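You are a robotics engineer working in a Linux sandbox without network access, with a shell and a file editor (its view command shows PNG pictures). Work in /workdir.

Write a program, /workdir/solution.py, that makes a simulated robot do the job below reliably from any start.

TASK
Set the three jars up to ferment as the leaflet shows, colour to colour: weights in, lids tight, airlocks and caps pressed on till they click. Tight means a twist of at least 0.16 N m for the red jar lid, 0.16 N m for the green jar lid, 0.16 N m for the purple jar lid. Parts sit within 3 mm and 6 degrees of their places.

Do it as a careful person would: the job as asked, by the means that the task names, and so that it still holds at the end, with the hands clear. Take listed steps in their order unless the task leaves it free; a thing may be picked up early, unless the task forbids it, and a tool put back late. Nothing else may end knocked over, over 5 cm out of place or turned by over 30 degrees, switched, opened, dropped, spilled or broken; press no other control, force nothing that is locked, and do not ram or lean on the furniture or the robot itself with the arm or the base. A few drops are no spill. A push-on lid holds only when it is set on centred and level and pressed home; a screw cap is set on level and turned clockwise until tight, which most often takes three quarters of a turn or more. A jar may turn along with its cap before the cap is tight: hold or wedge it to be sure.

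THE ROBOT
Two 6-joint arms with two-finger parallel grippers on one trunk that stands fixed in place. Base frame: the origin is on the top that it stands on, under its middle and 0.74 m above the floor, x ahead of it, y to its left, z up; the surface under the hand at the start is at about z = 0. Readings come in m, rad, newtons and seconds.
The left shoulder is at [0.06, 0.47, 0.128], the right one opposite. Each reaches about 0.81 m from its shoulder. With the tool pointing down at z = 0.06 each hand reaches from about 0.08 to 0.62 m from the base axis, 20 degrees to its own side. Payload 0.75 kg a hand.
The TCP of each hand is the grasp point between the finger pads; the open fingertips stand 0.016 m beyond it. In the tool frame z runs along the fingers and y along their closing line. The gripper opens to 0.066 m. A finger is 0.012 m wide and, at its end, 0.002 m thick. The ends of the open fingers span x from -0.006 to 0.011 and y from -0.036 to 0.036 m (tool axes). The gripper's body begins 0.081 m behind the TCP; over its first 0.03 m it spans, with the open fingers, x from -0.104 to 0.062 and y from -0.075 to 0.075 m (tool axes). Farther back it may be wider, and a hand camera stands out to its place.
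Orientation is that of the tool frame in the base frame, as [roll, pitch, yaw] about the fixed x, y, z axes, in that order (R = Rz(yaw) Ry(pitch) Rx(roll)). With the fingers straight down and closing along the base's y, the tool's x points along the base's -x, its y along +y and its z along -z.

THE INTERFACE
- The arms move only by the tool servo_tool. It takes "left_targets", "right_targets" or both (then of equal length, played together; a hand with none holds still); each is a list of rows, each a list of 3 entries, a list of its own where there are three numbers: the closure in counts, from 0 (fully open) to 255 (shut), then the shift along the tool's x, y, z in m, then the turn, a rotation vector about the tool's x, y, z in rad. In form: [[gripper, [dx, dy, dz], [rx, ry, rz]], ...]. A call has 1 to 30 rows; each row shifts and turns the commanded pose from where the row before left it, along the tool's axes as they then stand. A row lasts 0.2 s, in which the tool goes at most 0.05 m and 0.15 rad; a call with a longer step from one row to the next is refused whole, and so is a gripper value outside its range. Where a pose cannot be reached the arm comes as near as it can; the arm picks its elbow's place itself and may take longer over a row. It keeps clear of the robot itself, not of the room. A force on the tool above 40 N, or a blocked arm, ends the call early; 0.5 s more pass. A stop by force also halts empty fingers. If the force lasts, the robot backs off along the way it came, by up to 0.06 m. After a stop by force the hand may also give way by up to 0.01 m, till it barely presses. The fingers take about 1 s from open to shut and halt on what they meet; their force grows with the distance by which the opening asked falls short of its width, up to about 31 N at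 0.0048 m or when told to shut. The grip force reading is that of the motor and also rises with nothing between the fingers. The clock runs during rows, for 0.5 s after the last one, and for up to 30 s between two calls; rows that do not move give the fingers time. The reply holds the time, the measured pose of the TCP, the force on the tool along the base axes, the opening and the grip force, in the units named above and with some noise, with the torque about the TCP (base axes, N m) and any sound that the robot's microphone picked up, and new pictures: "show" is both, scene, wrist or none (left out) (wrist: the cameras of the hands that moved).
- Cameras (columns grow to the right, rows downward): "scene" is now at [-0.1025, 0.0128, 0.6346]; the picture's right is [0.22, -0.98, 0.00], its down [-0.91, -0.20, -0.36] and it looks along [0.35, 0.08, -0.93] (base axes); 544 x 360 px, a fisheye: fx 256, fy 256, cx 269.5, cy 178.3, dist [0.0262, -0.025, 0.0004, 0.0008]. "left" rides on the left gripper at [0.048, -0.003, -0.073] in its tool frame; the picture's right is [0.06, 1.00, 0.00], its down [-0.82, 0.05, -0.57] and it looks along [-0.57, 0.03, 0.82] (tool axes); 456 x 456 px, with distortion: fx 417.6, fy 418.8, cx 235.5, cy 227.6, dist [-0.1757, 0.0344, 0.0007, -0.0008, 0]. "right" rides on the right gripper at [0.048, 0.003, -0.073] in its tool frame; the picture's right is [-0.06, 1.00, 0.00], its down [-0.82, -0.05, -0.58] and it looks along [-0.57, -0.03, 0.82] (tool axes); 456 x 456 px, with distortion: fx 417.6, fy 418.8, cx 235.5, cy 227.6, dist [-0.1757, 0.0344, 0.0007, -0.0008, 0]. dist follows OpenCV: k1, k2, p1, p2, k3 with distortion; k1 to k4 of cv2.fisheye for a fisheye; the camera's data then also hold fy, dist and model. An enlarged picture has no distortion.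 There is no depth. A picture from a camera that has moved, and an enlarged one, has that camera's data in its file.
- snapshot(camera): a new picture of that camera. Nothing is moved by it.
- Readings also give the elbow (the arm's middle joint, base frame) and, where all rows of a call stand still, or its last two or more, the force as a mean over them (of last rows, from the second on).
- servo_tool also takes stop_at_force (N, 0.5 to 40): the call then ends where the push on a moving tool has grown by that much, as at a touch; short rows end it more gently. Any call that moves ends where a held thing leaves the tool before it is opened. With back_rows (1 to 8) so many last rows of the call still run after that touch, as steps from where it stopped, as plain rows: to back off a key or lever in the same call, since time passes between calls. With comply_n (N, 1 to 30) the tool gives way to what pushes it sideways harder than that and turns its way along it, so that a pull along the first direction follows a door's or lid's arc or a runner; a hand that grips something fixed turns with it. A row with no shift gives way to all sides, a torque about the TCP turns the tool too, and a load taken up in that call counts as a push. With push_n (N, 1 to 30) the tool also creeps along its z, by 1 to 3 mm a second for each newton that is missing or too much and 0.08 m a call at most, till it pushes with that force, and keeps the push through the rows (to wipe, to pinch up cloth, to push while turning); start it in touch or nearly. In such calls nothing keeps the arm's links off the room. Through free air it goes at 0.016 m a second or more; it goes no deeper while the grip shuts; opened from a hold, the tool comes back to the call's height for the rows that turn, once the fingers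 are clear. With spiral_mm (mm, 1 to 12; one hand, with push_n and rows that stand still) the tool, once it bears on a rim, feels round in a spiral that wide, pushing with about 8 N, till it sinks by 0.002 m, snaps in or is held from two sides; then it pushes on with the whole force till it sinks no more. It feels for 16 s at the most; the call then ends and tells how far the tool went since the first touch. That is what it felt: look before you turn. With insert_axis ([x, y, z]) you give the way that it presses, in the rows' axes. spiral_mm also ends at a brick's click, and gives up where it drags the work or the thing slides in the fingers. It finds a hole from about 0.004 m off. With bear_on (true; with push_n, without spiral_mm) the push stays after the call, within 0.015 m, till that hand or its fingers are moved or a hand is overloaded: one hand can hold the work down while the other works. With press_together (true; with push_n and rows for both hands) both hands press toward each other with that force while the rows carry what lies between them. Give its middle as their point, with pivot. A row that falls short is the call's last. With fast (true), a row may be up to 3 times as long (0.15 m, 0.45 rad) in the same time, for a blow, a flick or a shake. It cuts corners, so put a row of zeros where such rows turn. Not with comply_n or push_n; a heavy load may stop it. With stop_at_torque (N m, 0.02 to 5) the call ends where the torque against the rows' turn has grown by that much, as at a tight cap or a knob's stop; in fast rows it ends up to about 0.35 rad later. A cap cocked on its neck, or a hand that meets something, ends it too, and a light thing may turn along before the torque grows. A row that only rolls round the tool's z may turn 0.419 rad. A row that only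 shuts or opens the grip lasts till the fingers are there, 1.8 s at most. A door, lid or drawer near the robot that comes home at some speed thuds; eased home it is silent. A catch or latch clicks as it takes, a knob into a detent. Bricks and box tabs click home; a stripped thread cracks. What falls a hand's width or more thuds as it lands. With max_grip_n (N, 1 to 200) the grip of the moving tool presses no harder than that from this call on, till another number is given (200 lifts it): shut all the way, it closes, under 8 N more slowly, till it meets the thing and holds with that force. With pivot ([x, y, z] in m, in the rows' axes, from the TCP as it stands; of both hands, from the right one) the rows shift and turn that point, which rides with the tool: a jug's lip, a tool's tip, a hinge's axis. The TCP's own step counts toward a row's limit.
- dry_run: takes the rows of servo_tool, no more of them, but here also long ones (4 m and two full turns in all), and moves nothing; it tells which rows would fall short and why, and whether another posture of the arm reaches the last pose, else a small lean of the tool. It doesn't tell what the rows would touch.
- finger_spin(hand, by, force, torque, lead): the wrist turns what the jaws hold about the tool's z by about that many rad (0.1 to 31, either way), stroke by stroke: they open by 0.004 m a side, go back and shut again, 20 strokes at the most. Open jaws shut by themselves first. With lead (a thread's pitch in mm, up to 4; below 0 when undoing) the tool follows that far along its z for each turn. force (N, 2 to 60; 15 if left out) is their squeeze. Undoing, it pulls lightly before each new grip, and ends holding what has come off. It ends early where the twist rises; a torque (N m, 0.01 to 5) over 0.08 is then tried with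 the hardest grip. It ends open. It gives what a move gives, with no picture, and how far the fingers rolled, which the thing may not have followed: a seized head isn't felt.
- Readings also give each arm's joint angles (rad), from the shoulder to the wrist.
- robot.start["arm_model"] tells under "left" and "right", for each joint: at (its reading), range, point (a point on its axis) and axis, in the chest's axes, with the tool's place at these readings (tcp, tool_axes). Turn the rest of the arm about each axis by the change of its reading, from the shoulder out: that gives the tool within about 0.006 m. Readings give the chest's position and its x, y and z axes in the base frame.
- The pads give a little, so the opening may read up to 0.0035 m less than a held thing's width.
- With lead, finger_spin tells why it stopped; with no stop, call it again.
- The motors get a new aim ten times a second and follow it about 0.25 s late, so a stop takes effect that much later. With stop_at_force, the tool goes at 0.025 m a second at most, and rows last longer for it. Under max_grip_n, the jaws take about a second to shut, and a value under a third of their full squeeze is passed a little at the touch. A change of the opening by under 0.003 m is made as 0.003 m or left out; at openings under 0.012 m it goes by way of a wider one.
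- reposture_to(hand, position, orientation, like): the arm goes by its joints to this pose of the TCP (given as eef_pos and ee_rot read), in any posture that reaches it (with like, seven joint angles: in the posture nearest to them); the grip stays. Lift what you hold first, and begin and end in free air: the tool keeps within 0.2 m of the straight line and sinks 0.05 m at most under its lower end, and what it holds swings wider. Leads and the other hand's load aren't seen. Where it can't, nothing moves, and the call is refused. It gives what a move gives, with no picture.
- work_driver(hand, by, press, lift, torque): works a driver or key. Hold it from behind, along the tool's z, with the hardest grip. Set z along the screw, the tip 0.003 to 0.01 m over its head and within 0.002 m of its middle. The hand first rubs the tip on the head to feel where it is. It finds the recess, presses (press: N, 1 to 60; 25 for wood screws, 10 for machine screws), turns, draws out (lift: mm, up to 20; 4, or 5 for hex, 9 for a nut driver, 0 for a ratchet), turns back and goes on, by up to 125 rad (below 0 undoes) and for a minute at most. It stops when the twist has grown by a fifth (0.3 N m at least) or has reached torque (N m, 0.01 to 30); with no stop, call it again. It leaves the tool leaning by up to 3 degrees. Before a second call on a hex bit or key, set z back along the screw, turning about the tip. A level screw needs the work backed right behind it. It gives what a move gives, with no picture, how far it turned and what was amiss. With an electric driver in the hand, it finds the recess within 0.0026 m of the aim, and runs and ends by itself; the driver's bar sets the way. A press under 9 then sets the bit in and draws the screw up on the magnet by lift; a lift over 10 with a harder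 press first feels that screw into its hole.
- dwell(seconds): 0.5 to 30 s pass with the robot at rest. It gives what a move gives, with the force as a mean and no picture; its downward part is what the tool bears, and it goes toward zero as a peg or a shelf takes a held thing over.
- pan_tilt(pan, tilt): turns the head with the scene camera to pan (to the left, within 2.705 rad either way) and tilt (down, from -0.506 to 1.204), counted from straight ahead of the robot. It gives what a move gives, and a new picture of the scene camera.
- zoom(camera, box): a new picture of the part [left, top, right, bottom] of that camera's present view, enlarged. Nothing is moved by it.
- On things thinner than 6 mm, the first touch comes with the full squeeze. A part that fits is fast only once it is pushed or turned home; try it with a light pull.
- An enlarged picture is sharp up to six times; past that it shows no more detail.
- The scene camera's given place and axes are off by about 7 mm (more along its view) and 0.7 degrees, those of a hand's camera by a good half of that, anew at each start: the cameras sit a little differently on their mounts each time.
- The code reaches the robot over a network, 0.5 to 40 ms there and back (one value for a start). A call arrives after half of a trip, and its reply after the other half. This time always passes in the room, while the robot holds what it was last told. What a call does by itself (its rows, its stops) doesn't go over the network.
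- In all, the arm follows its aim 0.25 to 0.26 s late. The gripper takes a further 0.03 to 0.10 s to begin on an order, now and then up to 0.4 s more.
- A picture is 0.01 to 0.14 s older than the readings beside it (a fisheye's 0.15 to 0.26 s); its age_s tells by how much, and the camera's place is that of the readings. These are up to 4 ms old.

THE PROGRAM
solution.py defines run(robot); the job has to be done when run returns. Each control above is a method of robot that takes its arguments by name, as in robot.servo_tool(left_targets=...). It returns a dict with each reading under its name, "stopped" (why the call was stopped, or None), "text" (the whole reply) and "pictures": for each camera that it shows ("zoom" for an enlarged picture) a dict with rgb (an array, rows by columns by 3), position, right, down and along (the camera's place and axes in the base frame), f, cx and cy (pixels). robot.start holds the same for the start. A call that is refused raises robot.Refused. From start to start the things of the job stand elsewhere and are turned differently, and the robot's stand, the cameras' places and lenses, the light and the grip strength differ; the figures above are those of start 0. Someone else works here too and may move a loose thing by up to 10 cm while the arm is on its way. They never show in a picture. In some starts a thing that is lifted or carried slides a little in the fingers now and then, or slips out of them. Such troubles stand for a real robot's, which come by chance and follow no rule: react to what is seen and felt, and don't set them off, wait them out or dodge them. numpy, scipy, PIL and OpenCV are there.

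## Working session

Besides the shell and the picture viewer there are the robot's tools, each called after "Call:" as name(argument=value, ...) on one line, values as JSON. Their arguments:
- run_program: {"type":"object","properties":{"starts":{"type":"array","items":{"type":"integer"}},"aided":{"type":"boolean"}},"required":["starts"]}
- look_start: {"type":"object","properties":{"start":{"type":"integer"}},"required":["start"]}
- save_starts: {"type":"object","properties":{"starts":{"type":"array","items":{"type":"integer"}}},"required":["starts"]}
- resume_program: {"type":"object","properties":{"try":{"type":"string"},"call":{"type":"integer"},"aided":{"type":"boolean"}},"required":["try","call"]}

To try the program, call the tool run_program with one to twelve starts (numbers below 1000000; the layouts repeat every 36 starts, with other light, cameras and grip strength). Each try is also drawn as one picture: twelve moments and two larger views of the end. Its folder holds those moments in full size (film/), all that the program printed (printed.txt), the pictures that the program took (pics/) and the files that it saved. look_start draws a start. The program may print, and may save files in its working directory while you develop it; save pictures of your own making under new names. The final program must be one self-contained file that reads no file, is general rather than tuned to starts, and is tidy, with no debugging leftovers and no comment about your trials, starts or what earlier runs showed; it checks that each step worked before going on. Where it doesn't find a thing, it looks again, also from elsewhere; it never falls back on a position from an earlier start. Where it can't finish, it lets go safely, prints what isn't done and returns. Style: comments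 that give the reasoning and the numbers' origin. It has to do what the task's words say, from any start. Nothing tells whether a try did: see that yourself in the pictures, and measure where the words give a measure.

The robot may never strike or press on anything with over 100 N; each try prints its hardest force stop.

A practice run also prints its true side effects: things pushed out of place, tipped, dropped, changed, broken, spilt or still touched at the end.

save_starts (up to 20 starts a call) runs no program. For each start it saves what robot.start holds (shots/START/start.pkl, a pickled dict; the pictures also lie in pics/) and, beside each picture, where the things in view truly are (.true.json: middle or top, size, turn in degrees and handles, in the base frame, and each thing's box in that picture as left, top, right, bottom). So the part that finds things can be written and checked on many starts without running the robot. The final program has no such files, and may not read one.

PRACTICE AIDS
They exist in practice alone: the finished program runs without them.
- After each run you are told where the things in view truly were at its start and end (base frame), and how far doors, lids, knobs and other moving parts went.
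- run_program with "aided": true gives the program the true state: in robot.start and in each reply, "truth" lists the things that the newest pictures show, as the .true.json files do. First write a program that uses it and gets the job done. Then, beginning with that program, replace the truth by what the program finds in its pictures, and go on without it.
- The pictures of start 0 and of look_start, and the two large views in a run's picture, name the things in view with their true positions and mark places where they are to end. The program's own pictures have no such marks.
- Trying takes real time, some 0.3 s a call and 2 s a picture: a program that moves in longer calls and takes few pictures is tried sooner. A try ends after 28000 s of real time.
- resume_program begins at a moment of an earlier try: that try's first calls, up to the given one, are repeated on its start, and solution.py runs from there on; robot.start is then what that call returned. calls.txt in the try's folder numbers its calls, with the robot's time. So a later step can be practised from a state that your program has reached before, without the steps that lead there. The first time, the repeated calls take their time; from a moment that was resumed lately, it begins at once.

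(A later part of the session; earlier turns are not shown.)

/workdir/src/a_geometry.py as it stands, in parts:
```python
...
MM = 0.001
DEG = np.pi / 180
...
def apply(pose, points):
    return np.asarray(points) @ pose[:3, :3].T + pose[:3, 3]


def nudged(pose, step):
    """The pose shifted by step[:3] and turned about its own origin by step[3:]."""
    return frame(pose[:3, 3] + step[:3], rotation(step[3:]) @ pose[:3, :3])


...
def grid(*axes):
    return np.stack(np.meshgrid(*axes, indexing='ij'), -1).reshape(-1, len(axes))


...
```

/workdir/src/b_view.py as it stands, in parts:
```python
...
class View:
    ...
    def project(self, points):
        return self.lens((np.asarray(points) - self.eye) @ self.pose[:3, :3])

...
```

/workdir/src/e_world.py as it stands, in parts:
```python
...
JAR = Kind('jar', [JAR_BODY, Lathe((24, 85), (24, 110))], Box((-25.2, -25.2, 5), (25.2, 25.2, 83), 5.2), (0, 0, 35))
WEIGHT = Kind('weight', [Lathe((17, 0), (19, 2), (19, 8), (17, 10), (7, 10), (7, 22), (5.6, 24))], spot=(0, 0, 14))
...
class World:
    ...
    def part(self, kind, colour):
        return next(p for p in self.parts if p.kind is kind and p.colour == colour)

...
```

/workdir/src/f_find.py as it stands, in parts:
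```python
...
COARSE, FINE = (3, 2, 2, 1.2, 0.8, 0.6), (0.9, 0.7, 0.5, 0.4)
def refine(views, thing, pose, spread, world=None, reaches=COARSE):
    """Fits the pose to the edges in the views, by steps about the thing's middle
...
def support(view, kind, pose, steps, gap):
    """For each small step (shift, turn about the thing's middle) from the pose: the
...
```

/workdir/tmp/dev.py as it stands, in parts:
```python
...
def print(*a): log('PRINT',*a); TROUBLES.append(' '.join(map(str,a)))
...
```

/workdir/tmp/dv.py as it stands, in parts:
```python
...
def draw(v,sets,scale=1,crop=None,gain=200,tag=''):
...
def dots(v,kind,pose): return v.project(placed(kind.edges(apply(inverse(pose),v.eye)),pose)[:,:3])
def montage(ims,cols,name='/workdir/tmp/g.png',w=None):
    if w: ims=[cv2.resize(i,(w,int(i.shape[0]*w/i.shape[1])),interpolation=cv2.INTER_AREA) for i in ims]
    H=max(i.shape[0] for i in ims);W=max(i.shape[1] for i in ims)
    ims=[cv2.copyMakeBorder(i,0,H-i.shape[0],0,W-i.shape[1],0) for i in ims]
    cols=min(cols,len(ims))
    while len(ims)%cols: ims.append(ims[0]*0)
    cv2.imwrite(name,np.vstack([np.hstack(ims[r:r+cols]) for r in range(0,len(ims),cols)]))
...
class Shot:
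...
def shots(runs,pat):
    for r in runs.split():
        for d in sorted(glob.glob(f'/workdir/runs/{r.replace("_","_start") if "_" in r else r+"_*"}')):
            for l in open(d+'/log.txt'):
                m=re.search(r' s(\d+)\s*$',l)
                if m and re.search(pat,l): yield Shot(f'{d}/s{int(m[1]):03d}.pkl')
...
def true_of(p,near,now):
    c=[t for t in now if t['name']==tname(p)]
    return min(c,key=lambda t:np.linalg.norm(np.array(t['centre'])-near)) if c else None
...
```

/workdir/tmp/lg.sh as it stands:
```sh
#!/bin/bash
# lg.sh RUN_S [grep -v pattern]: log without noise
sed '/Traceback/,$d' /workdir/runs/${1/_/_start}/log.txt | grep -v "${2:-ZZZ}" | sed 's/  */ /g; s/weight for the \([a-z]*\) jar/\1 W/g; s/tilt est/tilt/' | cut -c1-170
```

```bash
cd /workdir && for s in 1 7 13; do tmp/lg.sh 031_$s | sed -n '/fit purple lid/,/confirm purple lid/p' | grep "pick\|lower\|stroke\|proof\|let go" | sed 's/ off.*F/ F/; s/cpu.*//; s/^\[[0-9 ]*\]//; s/ drop [0-9.]*//; s/ w [0-9.]*//; s/Tz//' | tr '\n' '|' ; echo; done; tmp/lg.sh 031_9 | sed -n '/fit red lid/,/confirm green lid/p' | grep "pick\|lower\|stroke\|proof\|let go\|reply\|free\|sight" | sed 's/ off.*F/ F/; s/cpu.*//; s/^\[[0-9 ]*\]//; s/ drop [0-9.]*//; s/ w [0-9.]*//; s/Tz//' | cut -c1-70 | tr '\n' '|'; echo; tmp/lg.sh 031_17 | sed -n '/fit purple lid/,/confirm purple lid/p' | grep "pick\|lower\|stroke\|proof\|let go\|reply" | cut -c1-120
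```

```text
 pick purple lid right lean -0 | lower to 2.5 F [14. 25. 8.]  0.00| lower to 17.0 F [-15. -24. -8.]  0.00| lower to 2.5 F [12. 20. 20.]  0.02| stroke 102 F [12. 20. 20.]  0.02| stroke -324 F [-6. -9. 0.]  0.02| stroke 324 F [ 7. 12. -0.]  -0.04| stroke -324 F [-12. -22. -5.]  0.02| stroke 324 F [13. 18. 0.]  -0.06| proof True turned 426 F [-16. -24. -13.]  0.00| let go purple lid F [-16. -24. -13.]  0.00|
 pick purple lid left lean -0 | lower to 2.5 F [ 16. -24. 9.]  -0.04| stroke 222 F [ 16. -24. 9.]  -0.04| stroke -324 F [-4. 7. -7.]  -0.02| stroke 324 F [ 4. -5. 8.]  -0.01| proof True turned 222 F [ 1. -3. -1.]  0.04| let go purple lid F [ 1. -3. -1.]  0.04|
 pick purple lid right lean -0 | lower to 2.5 F [15. 25. 9.]  0.00| stroke 144 F [15. 25. 9.]  0.00| stroke -324 F [5. 9. 6.]  -0.02| stroke 324 F [18. 29. 6.]  0.02| stroke -324 F [5. 7. 5.]  0.04| stroke 324 F [ -7. -12. -6.]  0.02| proof True turned 467 F [ -9. -12. -6.]  0.08| let go purple lid F [ -9. -12. -6.]  0.08|
 free spot red lid [220. 80. 0.] 1s| pick red lid right lean -0 | sight red lid chg [-1.6 1. 1.3] at [ 237.1 -120.4 11.4] true-est [ 0.| reply: ['stopped in row 6 (right hand): the force on the tool passed | free spot red lid [220. 80. 0.] 1s| pick red lid left lean -12 | sight red lid chg [ 0.5 -1.1 1.3] at [ 237.7 -121.5 11.4] true-est [-| lower to -2.0 F [ 0. -5. 12.]  0.21| let go red lid F [ 0. -5. 12.]  0.21| pick red lid left lean -0 | sight red lid chg [-0. 0.1 1.1] at [220. 80.1 11.1] true-est [ 0.5 0.| lower to 2.5 F [ 7. -10. 17.]  0.03| stroke 156 F [ 7. -10. 17.]  0.03| stroke -324 F [ 2. -3. 1.]  0.03| stroke 324 F [-6. 7. 0.]  -0.05| stroke -324 F [-8. 11. -5.]  0.01| stroke 324 F [-6. 6. -1.]  0.04| reply: ['stopped in row 23 (left hand): the torque grew by the amount|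 proof True turned 479 F [ 10. -12. 5.]  0.07| let go red lid F [ 10. -12. 5.]  0.07| pick green lid right lean -0 | sight green lid chg [ 0.3 -1. 0. ] at [470.2 -57.8 10. ] true-est [0.| lower to 2.5 F [18. 27. 9.]  0.03| stroke 162 F [18. 27. 9.]  0.03| stroke -324 F [ 9. 11. 7.]  0.03| stroke 324 F [4. 3. 6.]  0.02| stroke -324 F [-10. -17. -7.]  0.03| stroke 324 F [-17. -27. -6.]  0.00| reply: ['stopped in row 20 (right hand): the torque grew by the amoun| proof True turned 486 F [ 3. 3. -3.]  0.13| let go green lid F [ 3. 3. -3.]  0.13|
[488 805] pick purple lid right lean -0 cpu 75
[509 837] lower to 2.5 off [-0.1 1.8 7.3] [ 0.3 -0. -0.1] F [ 4. 11. 17.] Tz -0.12 w 54.0
[509 837] stroke 156 drop 6.5 off [-0.1 1.8 8. ] [ 0.3 -0. -0.1] F [ 4. 11. 17.] Tz -0.12 w 54.0
[512 848] stroke -324 drop 4.9 off [0.8 0.2 7.7] [ 0.2 0.1 -155.9] F [ -7. -16. -5.] Tz 0.03 w 66.0
[515 861] stroke 330 drop 4.9 off [-0.2 -0.9 8.5] [ 0.2 -0.5 168.5] F [ 6. 12. 0.] Tz -0.03 w 54.8
[520 890] stroke -324 drop 1.4 off [-0.5 0.1 5. ] [ -0.5 -0.2 -161.5] F [ -6. -13. -5.] Tz 0.04 w 66.0
[523 903] stroke 324 drop 1.4 off [-0.4 -0.4 9.4] [ 0.1 -0.3 162.6] F [ 7. 12. 0.] Tz 0.01 w 54.6
[525 916] reply: ['stopped in row 10 (right hand): the held thing left the tool; the commanded pose is now the measured 
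[538 930] proof False turned 485 off [ 18.5 -17.5 15. ] [-1.9 -0.8 40.4] F [ 6. 11. 1.] Tz 0.00 w 0.0
[538 930] stroke 198 drop 0.1 off [ 18.5 -17.5 15. ] [-1.9 -0.8 40.4] F [ 6. 11. 1.] Tz 0.00 w 0.0
[542 949] stroke -330 drop 0.0 off [ 51.5 -24.5 13.3] [ 6. -1.5 -162.2] F [15. -4. 3.] Tz -0.10 w 63.4
[545 962] stroke 324 drop 0.0 off [ 3. -0.9 4.4] [ 0. -0.5 167.3] F [ 5. 10. 0.] Tz -0.05 w 54.2
[546 971] reply: ['stopped in row 18 (right hand): the torque grew by the amount asked; the commanded pose is now the me
[552 977] proof True turned 807 off [ 4.1 -1.6 5.5] [ 0.1 0.5 113.7] F [-6. -6. -2.] Tz 0.09 w 54.0
[552 977] let go purple lid off [ 4.1 -1.6 4.8] [ 0.5 0.5 173.7] F [-6. -6. -2.] Tz 0.09 w 54.0
```

```bash
cd /workdir && cat > tmp/an44.py <<'EOF'
exec(open('/workdir/tmp/dv.py').read())
ims=[]; out=[]
for s in shots('031','confirm weight'):
    v=s.view; part=s.world.parts[s.part]; jar=s.world.part(JAR,part.colour)
    steps=np.c_[grid(*[np.arange(-5,5.1,0.5)*MM]*2,np.arange(-4,4.1,2)*MM),np.zeros((21*21*5,3))]
    sc=support(v,WEIGHT,part.pose,steps,1.5); p0=nudged(part.pose,steps[sc.argmax()])
    pose,share=refine([v],part,p0,np.array([1*MM,1*MM,2*MM,1*DEG,1*DEG,.01]),reaches=FINE)
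    m=apply(pose,WEIGHT.middle); t=true_of(part,m,v.truth)
    out.append(f"{s.name[4:]} {sc.max():.2f} {support(v,WEIGHT,pose,np.zeros((1,6)),1)[0]:.2f} {share:.2f} {((np.array(t['centre'])-m)/MM).round().astype(int)}")
    c=v.project(m); ims.append(draw(v,[(dots(v,WEIGHT,pose),(0,0,255))],1,(*(c-130),*(c+130)),tag=s.name))
print(' | '.join(out)); montage(ims[:12],6,w=220)
for n in (4,5,9): print(Shot('031_9',n).arms[0].q)
EOF
python tmp/an44.py
```

```text
1/19 0.67 0.62 0.76 [2 0 3] | 1/24 0.75 0.69 0.82 [-1  2  2] | 1/32 0.76 0.70 0.61 [-1  1  2] | 12/22 0.77 0.71 0.84 [0 0 4] | 12/26 0.71 0.70 0.64 [0 1 2] | 12/30 0.77 0.74 0.64 [-1  1  3] | 13/23 0.76 0.70 0.61 [-1  1  3] | 13/28 0.77 0.76 0.73 [-1  1  1] | 13/33 0.77 0.73 0.68 [-1  1  2] | 15/22 0.74 0.74 0.59 [-2 -1  1] | 15/27 0.73 0.68 0.61 [-1  1  2] | 15/33 0.74 0.70 0.64 [0 1 3] | 16/26 0.75 0.72 0.91 [ 1 -2  4] | 16/31 0.77 0.75 0.82 [0 1 3] | 16/36 0.78 0.74 0.80 [0 1 3] | 17/26 0.75 0.70 0.68 [-1 -2  2] | 17/32 0.79 0.75 0.77 [-1  1  1] | 17/37 0.77 0.75 0.61 [0 1 1] | 7/16 0.76 0.71 0.85 [-1  0  3] | 7/20 0.75 0.71 0.77 [0 1 2] | 7/24 0.75 0.69 0.82 [1 1 4] | 9/27 0.71 0.67 0.75 [0 2 3] | 9/32 0.76 0.73 0.64 [-1  1  3]
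[-1.04  0.85  0.67 -0.23  1.22 -2.57]
[-1.05  0.91  0.56 -0.19  1.31 -2.6 ]
[-1.05  0.95  0.46 -0.17  1.36  0.52]
```

View /workdir/tmp/g.png

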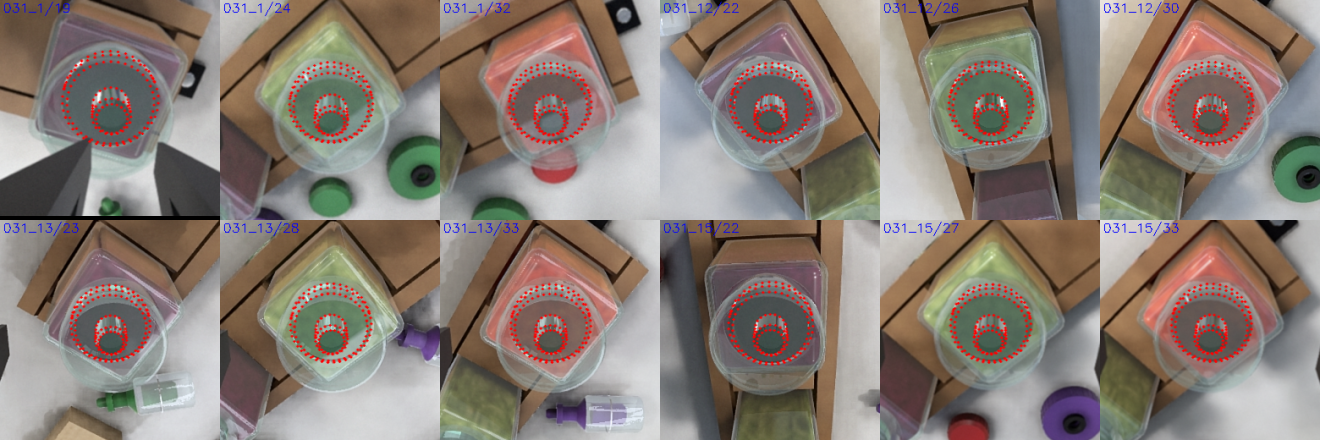

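```bash
cd /workdir && ls && wc -l src/*.py
```

```text
build.sh
old
pics
runs
shots
solution.py
src
start0
tmp
  172 src/a_geometry.py
  121 src/b_view.py
  134 src/c_shapes.py
  209 src/d_arm.py
  126 src/e_world.py
  279 src/f_find.py
  173 src/g_route.py
  154 src/h_plan.py
  177 src/i_hands.py
  162 src/j_fit.py
  147 src/k_job.py
 1854 total
```

```bash
cd /workdir && cat src/a_geometry.py src/b_view.py src/c_shapes.py
```

```text
import copy
import itertools

import cv2
import numpy as np
from scipy.spatial.transform import Rotation

MM = 0.001
DEG = np.pi / 180
AXES = EX, EY, EZ = np.eye(3)


class Trouble(Exception):
    """A step did not go as planned; the caller looks again and retries."""


class Stopped(Trouble):
    """A move ended early, on a force or because the part left the fingers."""


class Lost(Trouble):
    """A part is not where it was thought to be."""


# ---------------------------------------------------------------- geometry
# A pose is a 4 x 4 matrix. Lengths are in m and angles in rad.

def unit(v):
    return v / (np.linalg.norm(v, axis=-1, keepdims=True) + 1e-12)


def frame(position=(0, 0, 0), axes=np.eye(3)):
    pose = np.eye(4)
    pose[:3, :3], pose[:3, 3] = axes, position
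    return pose


def shift(x=0.0, y=0.0, z=0.0):
    return frame((x, y, z))


def rotation(vector):
    return cv2.Rodrigues(np.array(vector, float))[0]


def rotvec(axes):
    return Rotation.from_matrix(axes[:3, :3]).as_rotvec()


def turn_y(angle):
    c, s = np.cos(angle), np.sin(angle)
    return np.array([[c, 0, s, 0], [0, 1, 0, 0], [-s, 0, c, 0], [0, 0, 0, 1]])


def turn_z(angle):
    c, s = np.cos(angle), np.sin(angle)
    return np.array([[c, -s, 0, 0], [s, c, 0, 0], [0, 0, 1, 0], [0, 0, 0, 1]])


def inverse(pose):
    return frame(-pose[:3, 3] @ pose[:3, :3], pose[:3, :3].T)


def apply(pose, points):
    return np.asarray(points) @ pose[:3, :3].T + pose[:3, 3]


def nudged(pose, step):
    """The pose shifted by step[:3] and turned about its own origin by step[3:]."""
    return frame(pose[:3, 3] + step[:3], rotation(step[3:]) @ pose[:3, :3])


def difference(goal, pose):
    """The step with which nudged() takes pose to goal."""
    return np.r_[goal[:3, 3] - pose[:3, 3], rotvec(goal[:3, :3] @ pose[:3, :3].T)]


def angle_between(a, b):
    return np.arccos(np.clip(unit(a) @ unit(b), -1, 1))


def grid(*axes):
    return np.stack(np.meshgrid(*axes, indexing='ij'), -1).reshape(-1, len(axes))


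def solve(residuals, x, mean, spread, scale, rounds=4):
    """Gauss-Newton with Cauchy weights (scale: the size of a fair residual) and
    a Gaussian prior. Returns the estimate and its covariance."""
    x = np.array(x, float)
    for _ in range(rounds):
        r = residuals(x)
        J = np.stack([(residuals(x + d) - r) * 1e3 for d in np.diag(spread) * 1e-3], 1)
        weighted = J.T / (scale ** 2 + r ** 2)
        cover = np.linalg.inv(weighted @ J + np.eye(len(x)))
        x -= spread * (cover @ (weighted @ r + (x - mean) / spread))
    return x, cover * np.outer(spread, spread)


# -------------------------------------------------------------- kinematics
# Waist, shoulder, elbow, forearm roll, wrist pitch and wrist roll. The link
# lengths and the joints' ranges (less a margin) are those of the arm model.

SHOULDER = {'left': np.array([0.06, 0.47, 0.128]), 'right': np.array([0.06, -0.47, 0.128])}
UPPER_ARM, ELBOW_OFFSET, FOREARM, HAND = 0.30585, 0.19595, 0.3, 0.1997
JOINT_LOW = np.array([-2.9, -1.5, 0.42, -2.88, 0.25, -2.88])
JOINT_HIGH = np.array([2.9, 1.15, 2.95, 2.88, 2.13, 2.88])


def chain(side, q):
    """The tool's pose, and for each joint a point on its axis and the axis."""
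    waist = turn_z(q[0])
    elbow = SHOULDER[side] + (waist @ turn_y(q[1] + ELBOW_OFFSET))[:3, 2] * UPPER_ARM
    fore = waist @ turn_y(q[1] + q[2])
    wrist = elbow + fore[:3, 2] * FOREARM
    rolled = fore @ turn_z(q[3])
    tool = rolled @ turn_y(q[4]) @ turn_z(q[5])
    tool[:3, 3] = wrist + tool[:3, 2] * HAND
    points = np.array([SHOULDER[side], SHOULDER[side], elbow, wrist, wrist, wrist])
    axes = np.array([EZ, waist[:3, 1], waist[:3, 1], fore[:3, 2], rolled[:3, 1], tool[:3, 2]])
    return tool, points, axes


def forward(side, q):
    return chain(side, q)[0]


def jacobian(side, q):
    tool, points, axes = chain(side, q)
    return np.vstack([np.cross(axes, tool[:3, 3] - points).T, axes.T])


def backward(side, tool):
    """Joint angles for a tool pose (elbow up, wrist bent down), or None."""
    wrist = tool[:3, 3] - tool[:3, 2] * HAND - SHOULDER[side]
    waist, out, far = np.arctan2(wrist[1], wrist[0]), np.hypot(wrist[0], wrist[1]), np.linalg.norm(wrist)
    if not 0.05 < far < UPPER_ARM + FOREARM:
        return None
    upper = np.arctan2(out, wrist[2]) - np.arccos((UPPER_ARM ** 2 + far ** 2 - FOREARM ** 2) / (2 * UPPER_ARM * far))
    fore = np.arctan2(out - UPPER_ARM * np.sin(upper), wrist[2] - UPPER_ARM * np.cos(upper))
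    W = (turn_z(waist) @ turn_y(fore)).T @ tool
    return np.array([waist, upper - ELBOW_OFFSET, fore - upper + ELBOW_OFFSET, np.arctan2(W[1, 2], W[0, 2]),
                     np.arccos(np.clip(W[2, 2], -1, 1)), np.arctan2(W[2, 1], -W[2, 0])])


def in_range(q, slack=0.0):
    return q is not None and (q >= JOINT_LOW - slack).all() and (q <= JOINT_HIGH + slack).all()


def weight_torque(side, q, load=0.0):
    """Torque of the links' weight (rough masses) and of a load at each joint."""
    tool, points, axes = chain(side, q)
    torque = np.zeros(6)
    for mass, centre, joints in ((0.8, 0.3 * points[1] + 0.7 * points[2], 2), (0.7, (points[2] + points[3]) / 2, 3),
                                 (0.9, points[3] + 0.085 * tool[:3, 2], 6), (load, tool[:3, 3], 6)):
        arm = centre - points
        torque[:joints] += 9.81 * mass * (axes[:, 1] * arm[:, 0] - axes[:, 0] * arm[:, 1])[:joints]
    return torque


def read_pose(reply, side):
    return frame(reply[side + '_eef_pos'], Rotation.from_euler('xyz', reply[side + '_ee_rot']).as_matrix())


def read_joints(reply, side):
    """The joint readings, sharpened by the pose reading, which has more digits."""
    q = np.array(reply[side + '_joint angles'])[[0, 1, 3, 4, 5, 6]]
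    if side == 'left':
        q = q * [-1, 1, 1, -1, 1, -1]
    weights = np.array([10, 10, 10, 1, 1, 1])
    J = jacobian(side, q) * weights[:, None]
    error = difference(read_pose(reply, side), forward(side, q)) * weights
    return q + np.linalg.solve(J.T @ J + 0.5 * np.eye(6), J.T @ error)


# ---------------------------------------------------------------- pictures

class View:
    """A picture, balanced so that the white table reads (1, 1, 1), with its camera."""

    def __init__(self, picture, balance=True):
        u, _, vt = np.linalg.svd(np.array([picture['right'], picture['down'], picture['along']], float).T)
        self.pose = frame(picture['position'], u @ vt)
        self.focal = np.array([picture['f'], picture.get('fy', picture['f'])], float)
        self.centre = np.array([picture['cx'], picture['cy']], float)
        self.model, self.dist = picture.get('model'), picture.get('dist')
        rgb = np.asarray(picture['rgb'], np.float32)
        self.rgb = balanced(rgb) if balance else rgb
        self.size = np.array(rgb.shape[1::-1])
        self.hidden = np.zeros(rgb.shape[:2], np.float32)
        self.channels = {}

    @property
    def eye(self):
        return self.pose[:3, 3]

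    def lens(self, ray):
        """OpenCV's two lens models, from camera axes to pixels."""
        depth = np.maximum(ray[..., 2], 1e-4)
        x, y, k = ray[..., 0] / depth, ray[..., 1] / depth, self.dist
        if self.model == 'fisheye':
            r = np.hypot(x, y) + 1e-12
            t = np.arctan(r)
            s = t * (1 + k[0] * t ** 2 + k[1] * t ** 4 + k[2] * t ** 6 + k[3] * t ** 8) / r
            x, y = x * s, y * s
        elif self.model:
            m = np.minimum(x * x + y * y, 1.5)
            s = 1 + m * (k[0] + m * (k[1] + m * k[4]))
            x, y = (x * s + 2 * k[2] * x * y + k[3] * (m + 2 * x * x),
                    y * s + k[2] * (m + 2 * y * y) + 2 * k[3] * x * y)
        return np.stack([x, y], -1) * self.focal + self.centre

    def project(self, points):
        return self.lens((np.asarray(points) - self.eye) @ self.pose[:3, :3])

    def shows(self, pixels):
        inside = ((pixels > 3) & (pixels < self.size - 4)).all(-1)
        return inside & (sample(self.hidden, pixels) < 0.01)

    def channel(self, name):
        if name not in self.channels:
            self.channels[name] = colourness(self.rgb, name).astype(np.float32)
        return self.channels[name]


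def balanced(raw):
    """Takes the colour cast from the brighter, nearly grey pixels. Where the table
    is overexposed, the fingers serve instead, which are a little redder than it,
    and a clipped channel is taken to be as bright as the brightest."""
    pixels = raw[::4, ::4].reshape(-1, 3) + 1
    top = pixels.max(1)
    grey = np.ptp(pixels, axis=1) < 0.25 * top
    table = grey & (top >= np.percentile(top, 45))
    if not table.any():
        return raw / np.float32(200)
    usable, tint = table & (top < 250), np.float32(1)
    if usable.mean() < 0.08 and (grey & (top < 120)).mean() > 0.05:
        usable, tint = grey & (top < 120), np.float32([1.035, 1, 0.985])
    cast = np.median(pixels[usable] / pixels[usable, 1:2], 0) / tint if usable.any() else np.float32(1)
    rgb = raw / cast
    rgb = np.where(raw >= 252, rgb.max(2, keepdims=True), rgb)
    return rgb / (np.median(rgb[::4, ::4].reshape(-1, 3)[table]) + 1)


def colourness(rgb, name):
    """How much each pixel has of a colour, whatever the brightness: 0 for grey."""
    r, g, b = rgb[..., 0], rgb[..., 1], rgb[..., 2]
    top = np.maximum(np.maximum(r, g), b)
    if name == 'dark':
        return -np.log(top + 0.25)
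    if name == 'rack':
        return np.clip(np.max([colourness(rgb, n) for n in ('wood', 'red', 'green', 'purple')], 0), 0, 0.3)
    if name == 'glass':
        return (g - r - 3 * np.maximum(g - b - 0.05, 0) - np.maximum(b - g - 0.01, 0)) / (top + 0.08)
    if name == 'pickles':
        return (g - b - 2 * np.maximum(r - g, 0)) / (top + 0.08)
    if name == 'beets':
        return ((r + b) / 2 - g - np.maximum(np.abs(r - b) - 0.12 * top, 0)) / (top + 0.08)
    if name == 'wood':
        return 2 * np.minimum(r - g, g - b) / (top + 0.08)
    if name == 'red':
        return (np.minimum(r - g, r - b) - np.maximum(g - b, 0)) / (top + 0.08)
    if name == 'green':
        return np.minimum(g - r, g - b) / (top + 0.08)
    return np.minimum(b - g, 2 * (r - g)) / (top + 0.08)


def sample(image, pixels):
    """Bilinear samples; remap takes at most 32767 rows, hence the padded block."""
    flat = pixels.reshape(-1, 2)
    block = np.zeros((len(flat) // 256 + 1, 256, 2), np.float32)
    block.reshape(-1, 2)[:len(flat)] = flat
    values = cv2.remap(image, block, None, cv2.INTER_LINEAR, borderMode=cv2.BORDER_REPLICATE)
    return values.reshape((-1,) + image.shape[2:])[:len(flat)].reshape(pixels.shape[:-1] + image.shape[2:])


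def table_map(tiles):
    """Joins enlarged pictures of one camera into the picture that the camera
    would take if it looked straight down: a map of the table, 0.8 mm a pixel."""
    eye, step = np.array(tiles[0]['position']), 0.8 * MM
    x, y = np.arange(0.84, -0.06, -step), np.arange(0.76, -0.76, -step)
    total, weight = np.zeros((len(x), len(y), 3), np.float32), np.full((len(x), len(y)), 1e-6, np.float32)
    for tile in (View(t, balance=False) for t in tiles):
        K = np.array([[tile.focal[0], 0, tile.centre[0]], [0, tile.focal[1], tile.centre[1]], [0, 0, 1]])
        H = K @ tile.pose[:3, :3].T @ np.array([[0, -step, x[0] - eye[0]], [-step, 0, y[0] - eye[1]], [0, 0, -eye[2]]])
        rim = np.minimum(*[np.minimum(k, n - 1 - k) for k, n in zip(np.indices(tile.size[::-1]), tile.size[::-1])])
        part, share = [cv2.warpPerspective(a, H, (len(y), len(x)), flags=cv2.INTER_LINEAR | cv2.WARP_INVERSE_MAP)
                       for a in (tile.rgb, rim.astype(np.float32) ** 2)]
        total += part * share[..., None]
        weight += share
    view = View(dict(rgb=total / weight[..., None], position=eye, right=-EY, down=-EX, along=-EZ, f=eye[2] / step,
                     cx=(y[0] - eye[1]) / step, cy=(x[0] - eye[0]) / step))
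    view.hidden = (weight < 4).astype(np.float32)
    return view


# ------------------------------------------------------------------ shapes
# Each shape tells which edges a camera sees of it: rows of point, tangent,
# outward normal and whether the edge is part of the outline.

CIRCLE = np.array([turn_z(angle * DEG)[:3, 0] for angle in range(0, 360, 9)])


def edge_rows(points, tangents, normals, outline):
    rows = np.empty((len(points), 10))
    rows[:, :3], rows[:, 3:6], rows[:, 6:9], rows[:, 9] = points, tangents, normals, outline
    return rows


def faint(edges):
    """Edges that show, but not as the outline of a colour."""
    return edges * (np.arange(10) < 9)


def ring(radius, height):
    return edge_rows((CIRCLE * radius + np.outer(height, EZ)) * MM, np.cross(EZ, CIRCLE), CIRCLE, False)


class Box:
    def __init__(self, low, high, rounding=0):
        self.low, self.high, self.rounding = np.array(low) * MM, np.array(high) * MM, rounding * MM

    def distance(self, points):
        d = np.maximum(self.low - points, points - self.high)
        return np.linalg.norm(np.maximum(d, 0), axis=-1) + np.minimum(d.max(-1), 0)

    def skin(self, step=12 * MM):
        points = grid(*[np.linspace(a, b, int((b - a) / step) + 2) for a, b in zip(self.low, self.high)])
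        return points[self.distance(points) > -1e-6]

    def edges(self, eye):
        rows, faces = [], (eye < self.low, eye > self.high)
        ends = self.low + self.rounding, self.high - self.rounding
        for a, i, j in itertools.product(range(3), (0, 1), (0, 1)):
            b, c = (a + 1) % 3, (a + 2) % 3
            rim = faces[i][b] != faces[j][c]
            if rim or (faces[i][b] and not self.rounding):
                points = np.tile(ends[i] * AXES[b] + ends[j] * AXES[c], (int(4 + 150 * (self.high - self.low)[a]), 1))
                points[:, a] = np.linspace(self.low[a] + 6 * MM, self.high[a] - 6 * MM, len(points))
                normal = unit((2 * i - 1) * AXES[b] + (2 * j - 1) * AXES[c])
                # A rounded edge shows where the line of sight grazes it.
                graze = unit(np.cross(AXES[a], eye - points[0]))
                rows.append(edge_rows(points + self.rounding * np.sign(graze @ normal) * graze, AXES[a], normal, rim))
        return np.vstack(rows)


class Lathe:
    """A round shape about z, from its (radius, height) profile in mm, bottom to top."""

    def __init__(self, *profile):
        self.profile = np.array([(0, profile[0][1]), *profile, (0, profile[-1][1])]) * MM
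        self.steps = np.diff(self.profile, axis=0)
        self.normals = unit(self.steps[:, ::-1] * [1, -1])

    def radius(self, z):
        return np.interp(z, self.profile[1:-1, 1], self.profile[1:-1, 0], left=0, right=0)

    def distance(self, points):
        flat = np.stack([np.hypot(points[..., 0], points[..., 1]), points[..., 2]], -1)
        offset = flat[..., None, :] - self.profile[:-1]
        share = np.clip((offset * self.steps).sum(-1) / (self.steps ** 2).sum(-1), 0, 1)
        d = np.linalg.norm(offset - share[..., None] * self.steps, axis=-1).min(-1)
        return np.where(flat[..., 0] < self.radius(flat[..., 1]), -d, d)

    def skin(self):
        return np.vstack([CIRCLE[::5] * r + EZ * z for r, z in self.profile[1:-1]])

    def edges(self, eye):
        rows, profile, normals, out = [], self.profile, self.normals, CIRCLE
        faces = normals[:, :1] * (out @ eye - profile[:-1, :1]) + normals[:, 1:] * (eye[2] - profile[:-1, 1:]) > 0
        for i in range(1, len(profile) - 1):
            (r, z), normal = profile[i], unit(normals[i - 1] + normals[i])
            convex = normals[i - 1] @ self.steps[i] < 0
            seen = faces[i - 1] | faces[i] if convex else faces[i - 1] & faces[i]
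            seen &= np.arange(40) % (1 if r > 10 * MM else 2) == 0
            rows.append(edge_rows(out * r + EZ * z, np.cross(EZ, out), out * normal[0] + EZ * normal[1],
                                  faces[i - 1] != faces[i])[seen])
        for start, step, normal in zip(profile, self.steps, normals):
            if abs(normal[0]) < 0.1:
                continue
            # Where the line of sight grazes this band of the surface.
            cosine = (start[0] - normal[1] * (eye[2] - start[1]) / normal[0]) / (np.hypot(*eye[:2]) + 1e-9)
            count = int(np.linalg.norm(step) / (2.5 * MM))
            if abs(cosine) < 1 and count:
                band = start + step * (np.arange(count)[:, None] + 0.5) / count
                for a in np.arctan2(eye[1], eye[0]) + np.arccos(cosine) * np.array([1, -1]):
                    plane = np.array([[np.cos(a), np.sin(a), 0], EZ])
                    rows.append(edge_rows(band @ plane, unit(step) @ plane, normal @ plane, True))
        rows = np.vstack(rows)
        # An edge with more of the shape behind it is no part of the outline.
        rows[:, 9] *= ~self.hides(rows[:, :3] + 1.2 * MM * rows[:, 6:9], 2 * rows[:, :3] - eye)
        return rows[~self.hides(rows[:, :3] + 0.4 * MM * rows[:, 6:9], eye)]

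    def hides(self, points, eye):
        sight = points[:, None] + unit(eye - points)[:, None] * np.arange(1, 70, 1.5)[:, None] * MM
        return (np.hypot(sight[..., 0], sight[..., 1]) < self.radius(sight[..., 2])).any(1)


def placed(edges, pose):
    return np.c_[apply(pose, edges[:, :3]), edges[:, 3:6] @ pose[:3, :3].T, edges[:, 6:9] @ pose[:3, :3].T, edges[:, 9]]


def across(view, edges):
    """The edges' pixels and the outward direction across them in the picture."""
    pixels = view.project(edges[:, :3])
    normals = unit(view.project(edges[:, :3] + 1e-4 * edges[:, 3:6]) - pixels)[:, ::-1] * [1, -1]
    outward = view.project(edges[:, :3] + 1e-4 * edges[:, 6:9]) - pixels
    return pixels, normals * np.where((outward * normals).sum(1) < 0, -1, 1)[:, None]


def match_edges(view, edges, reach, channel=None):
    """Seeks each edge within reach pixels across it: as a drop of the named
    channel on the way out, or else as any step of colour. Returns the pixels
    found, the directions of the search and the steps' heights (0: none)."""
    pixels, normals = across(view, edges)
    offsets = np.arange(-reach - 1.5, reach + 1.51, 0.5)
    lines = pixels[:, None] + normals[:, None] * offsets[:, None]
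    strips = lines[:, :, None] + (normals[:, ::-1] * [1, -1])[:, None, None] * np.array([[-1], [0], [1]])
    profile = sample(view.channel(channel) if channel else view.rgb, strips).mean(2)
    steps = profile[:, :-4] - profile[:, 4:]
    if not channel:
        steps = np.linalg.norm(steps, axis=-1)
    peak = steps[:, 1:-1].argmax(1) + 1
    before, height, after = (steps[np.arange(len(peak)), peak + k] for k in (-1, 0, 1))
    clear = (height >= before) & (height >= after)
    offset = offsets[peak + 2] + clear * 0.25 * (before - after) / np.minimum(before - 2 * height + after, -1e-9)
    found = pixels + normals * offset[:, None]
    return found, normals, height * (clear & view.shows(found) & view.shows(pixels))
```

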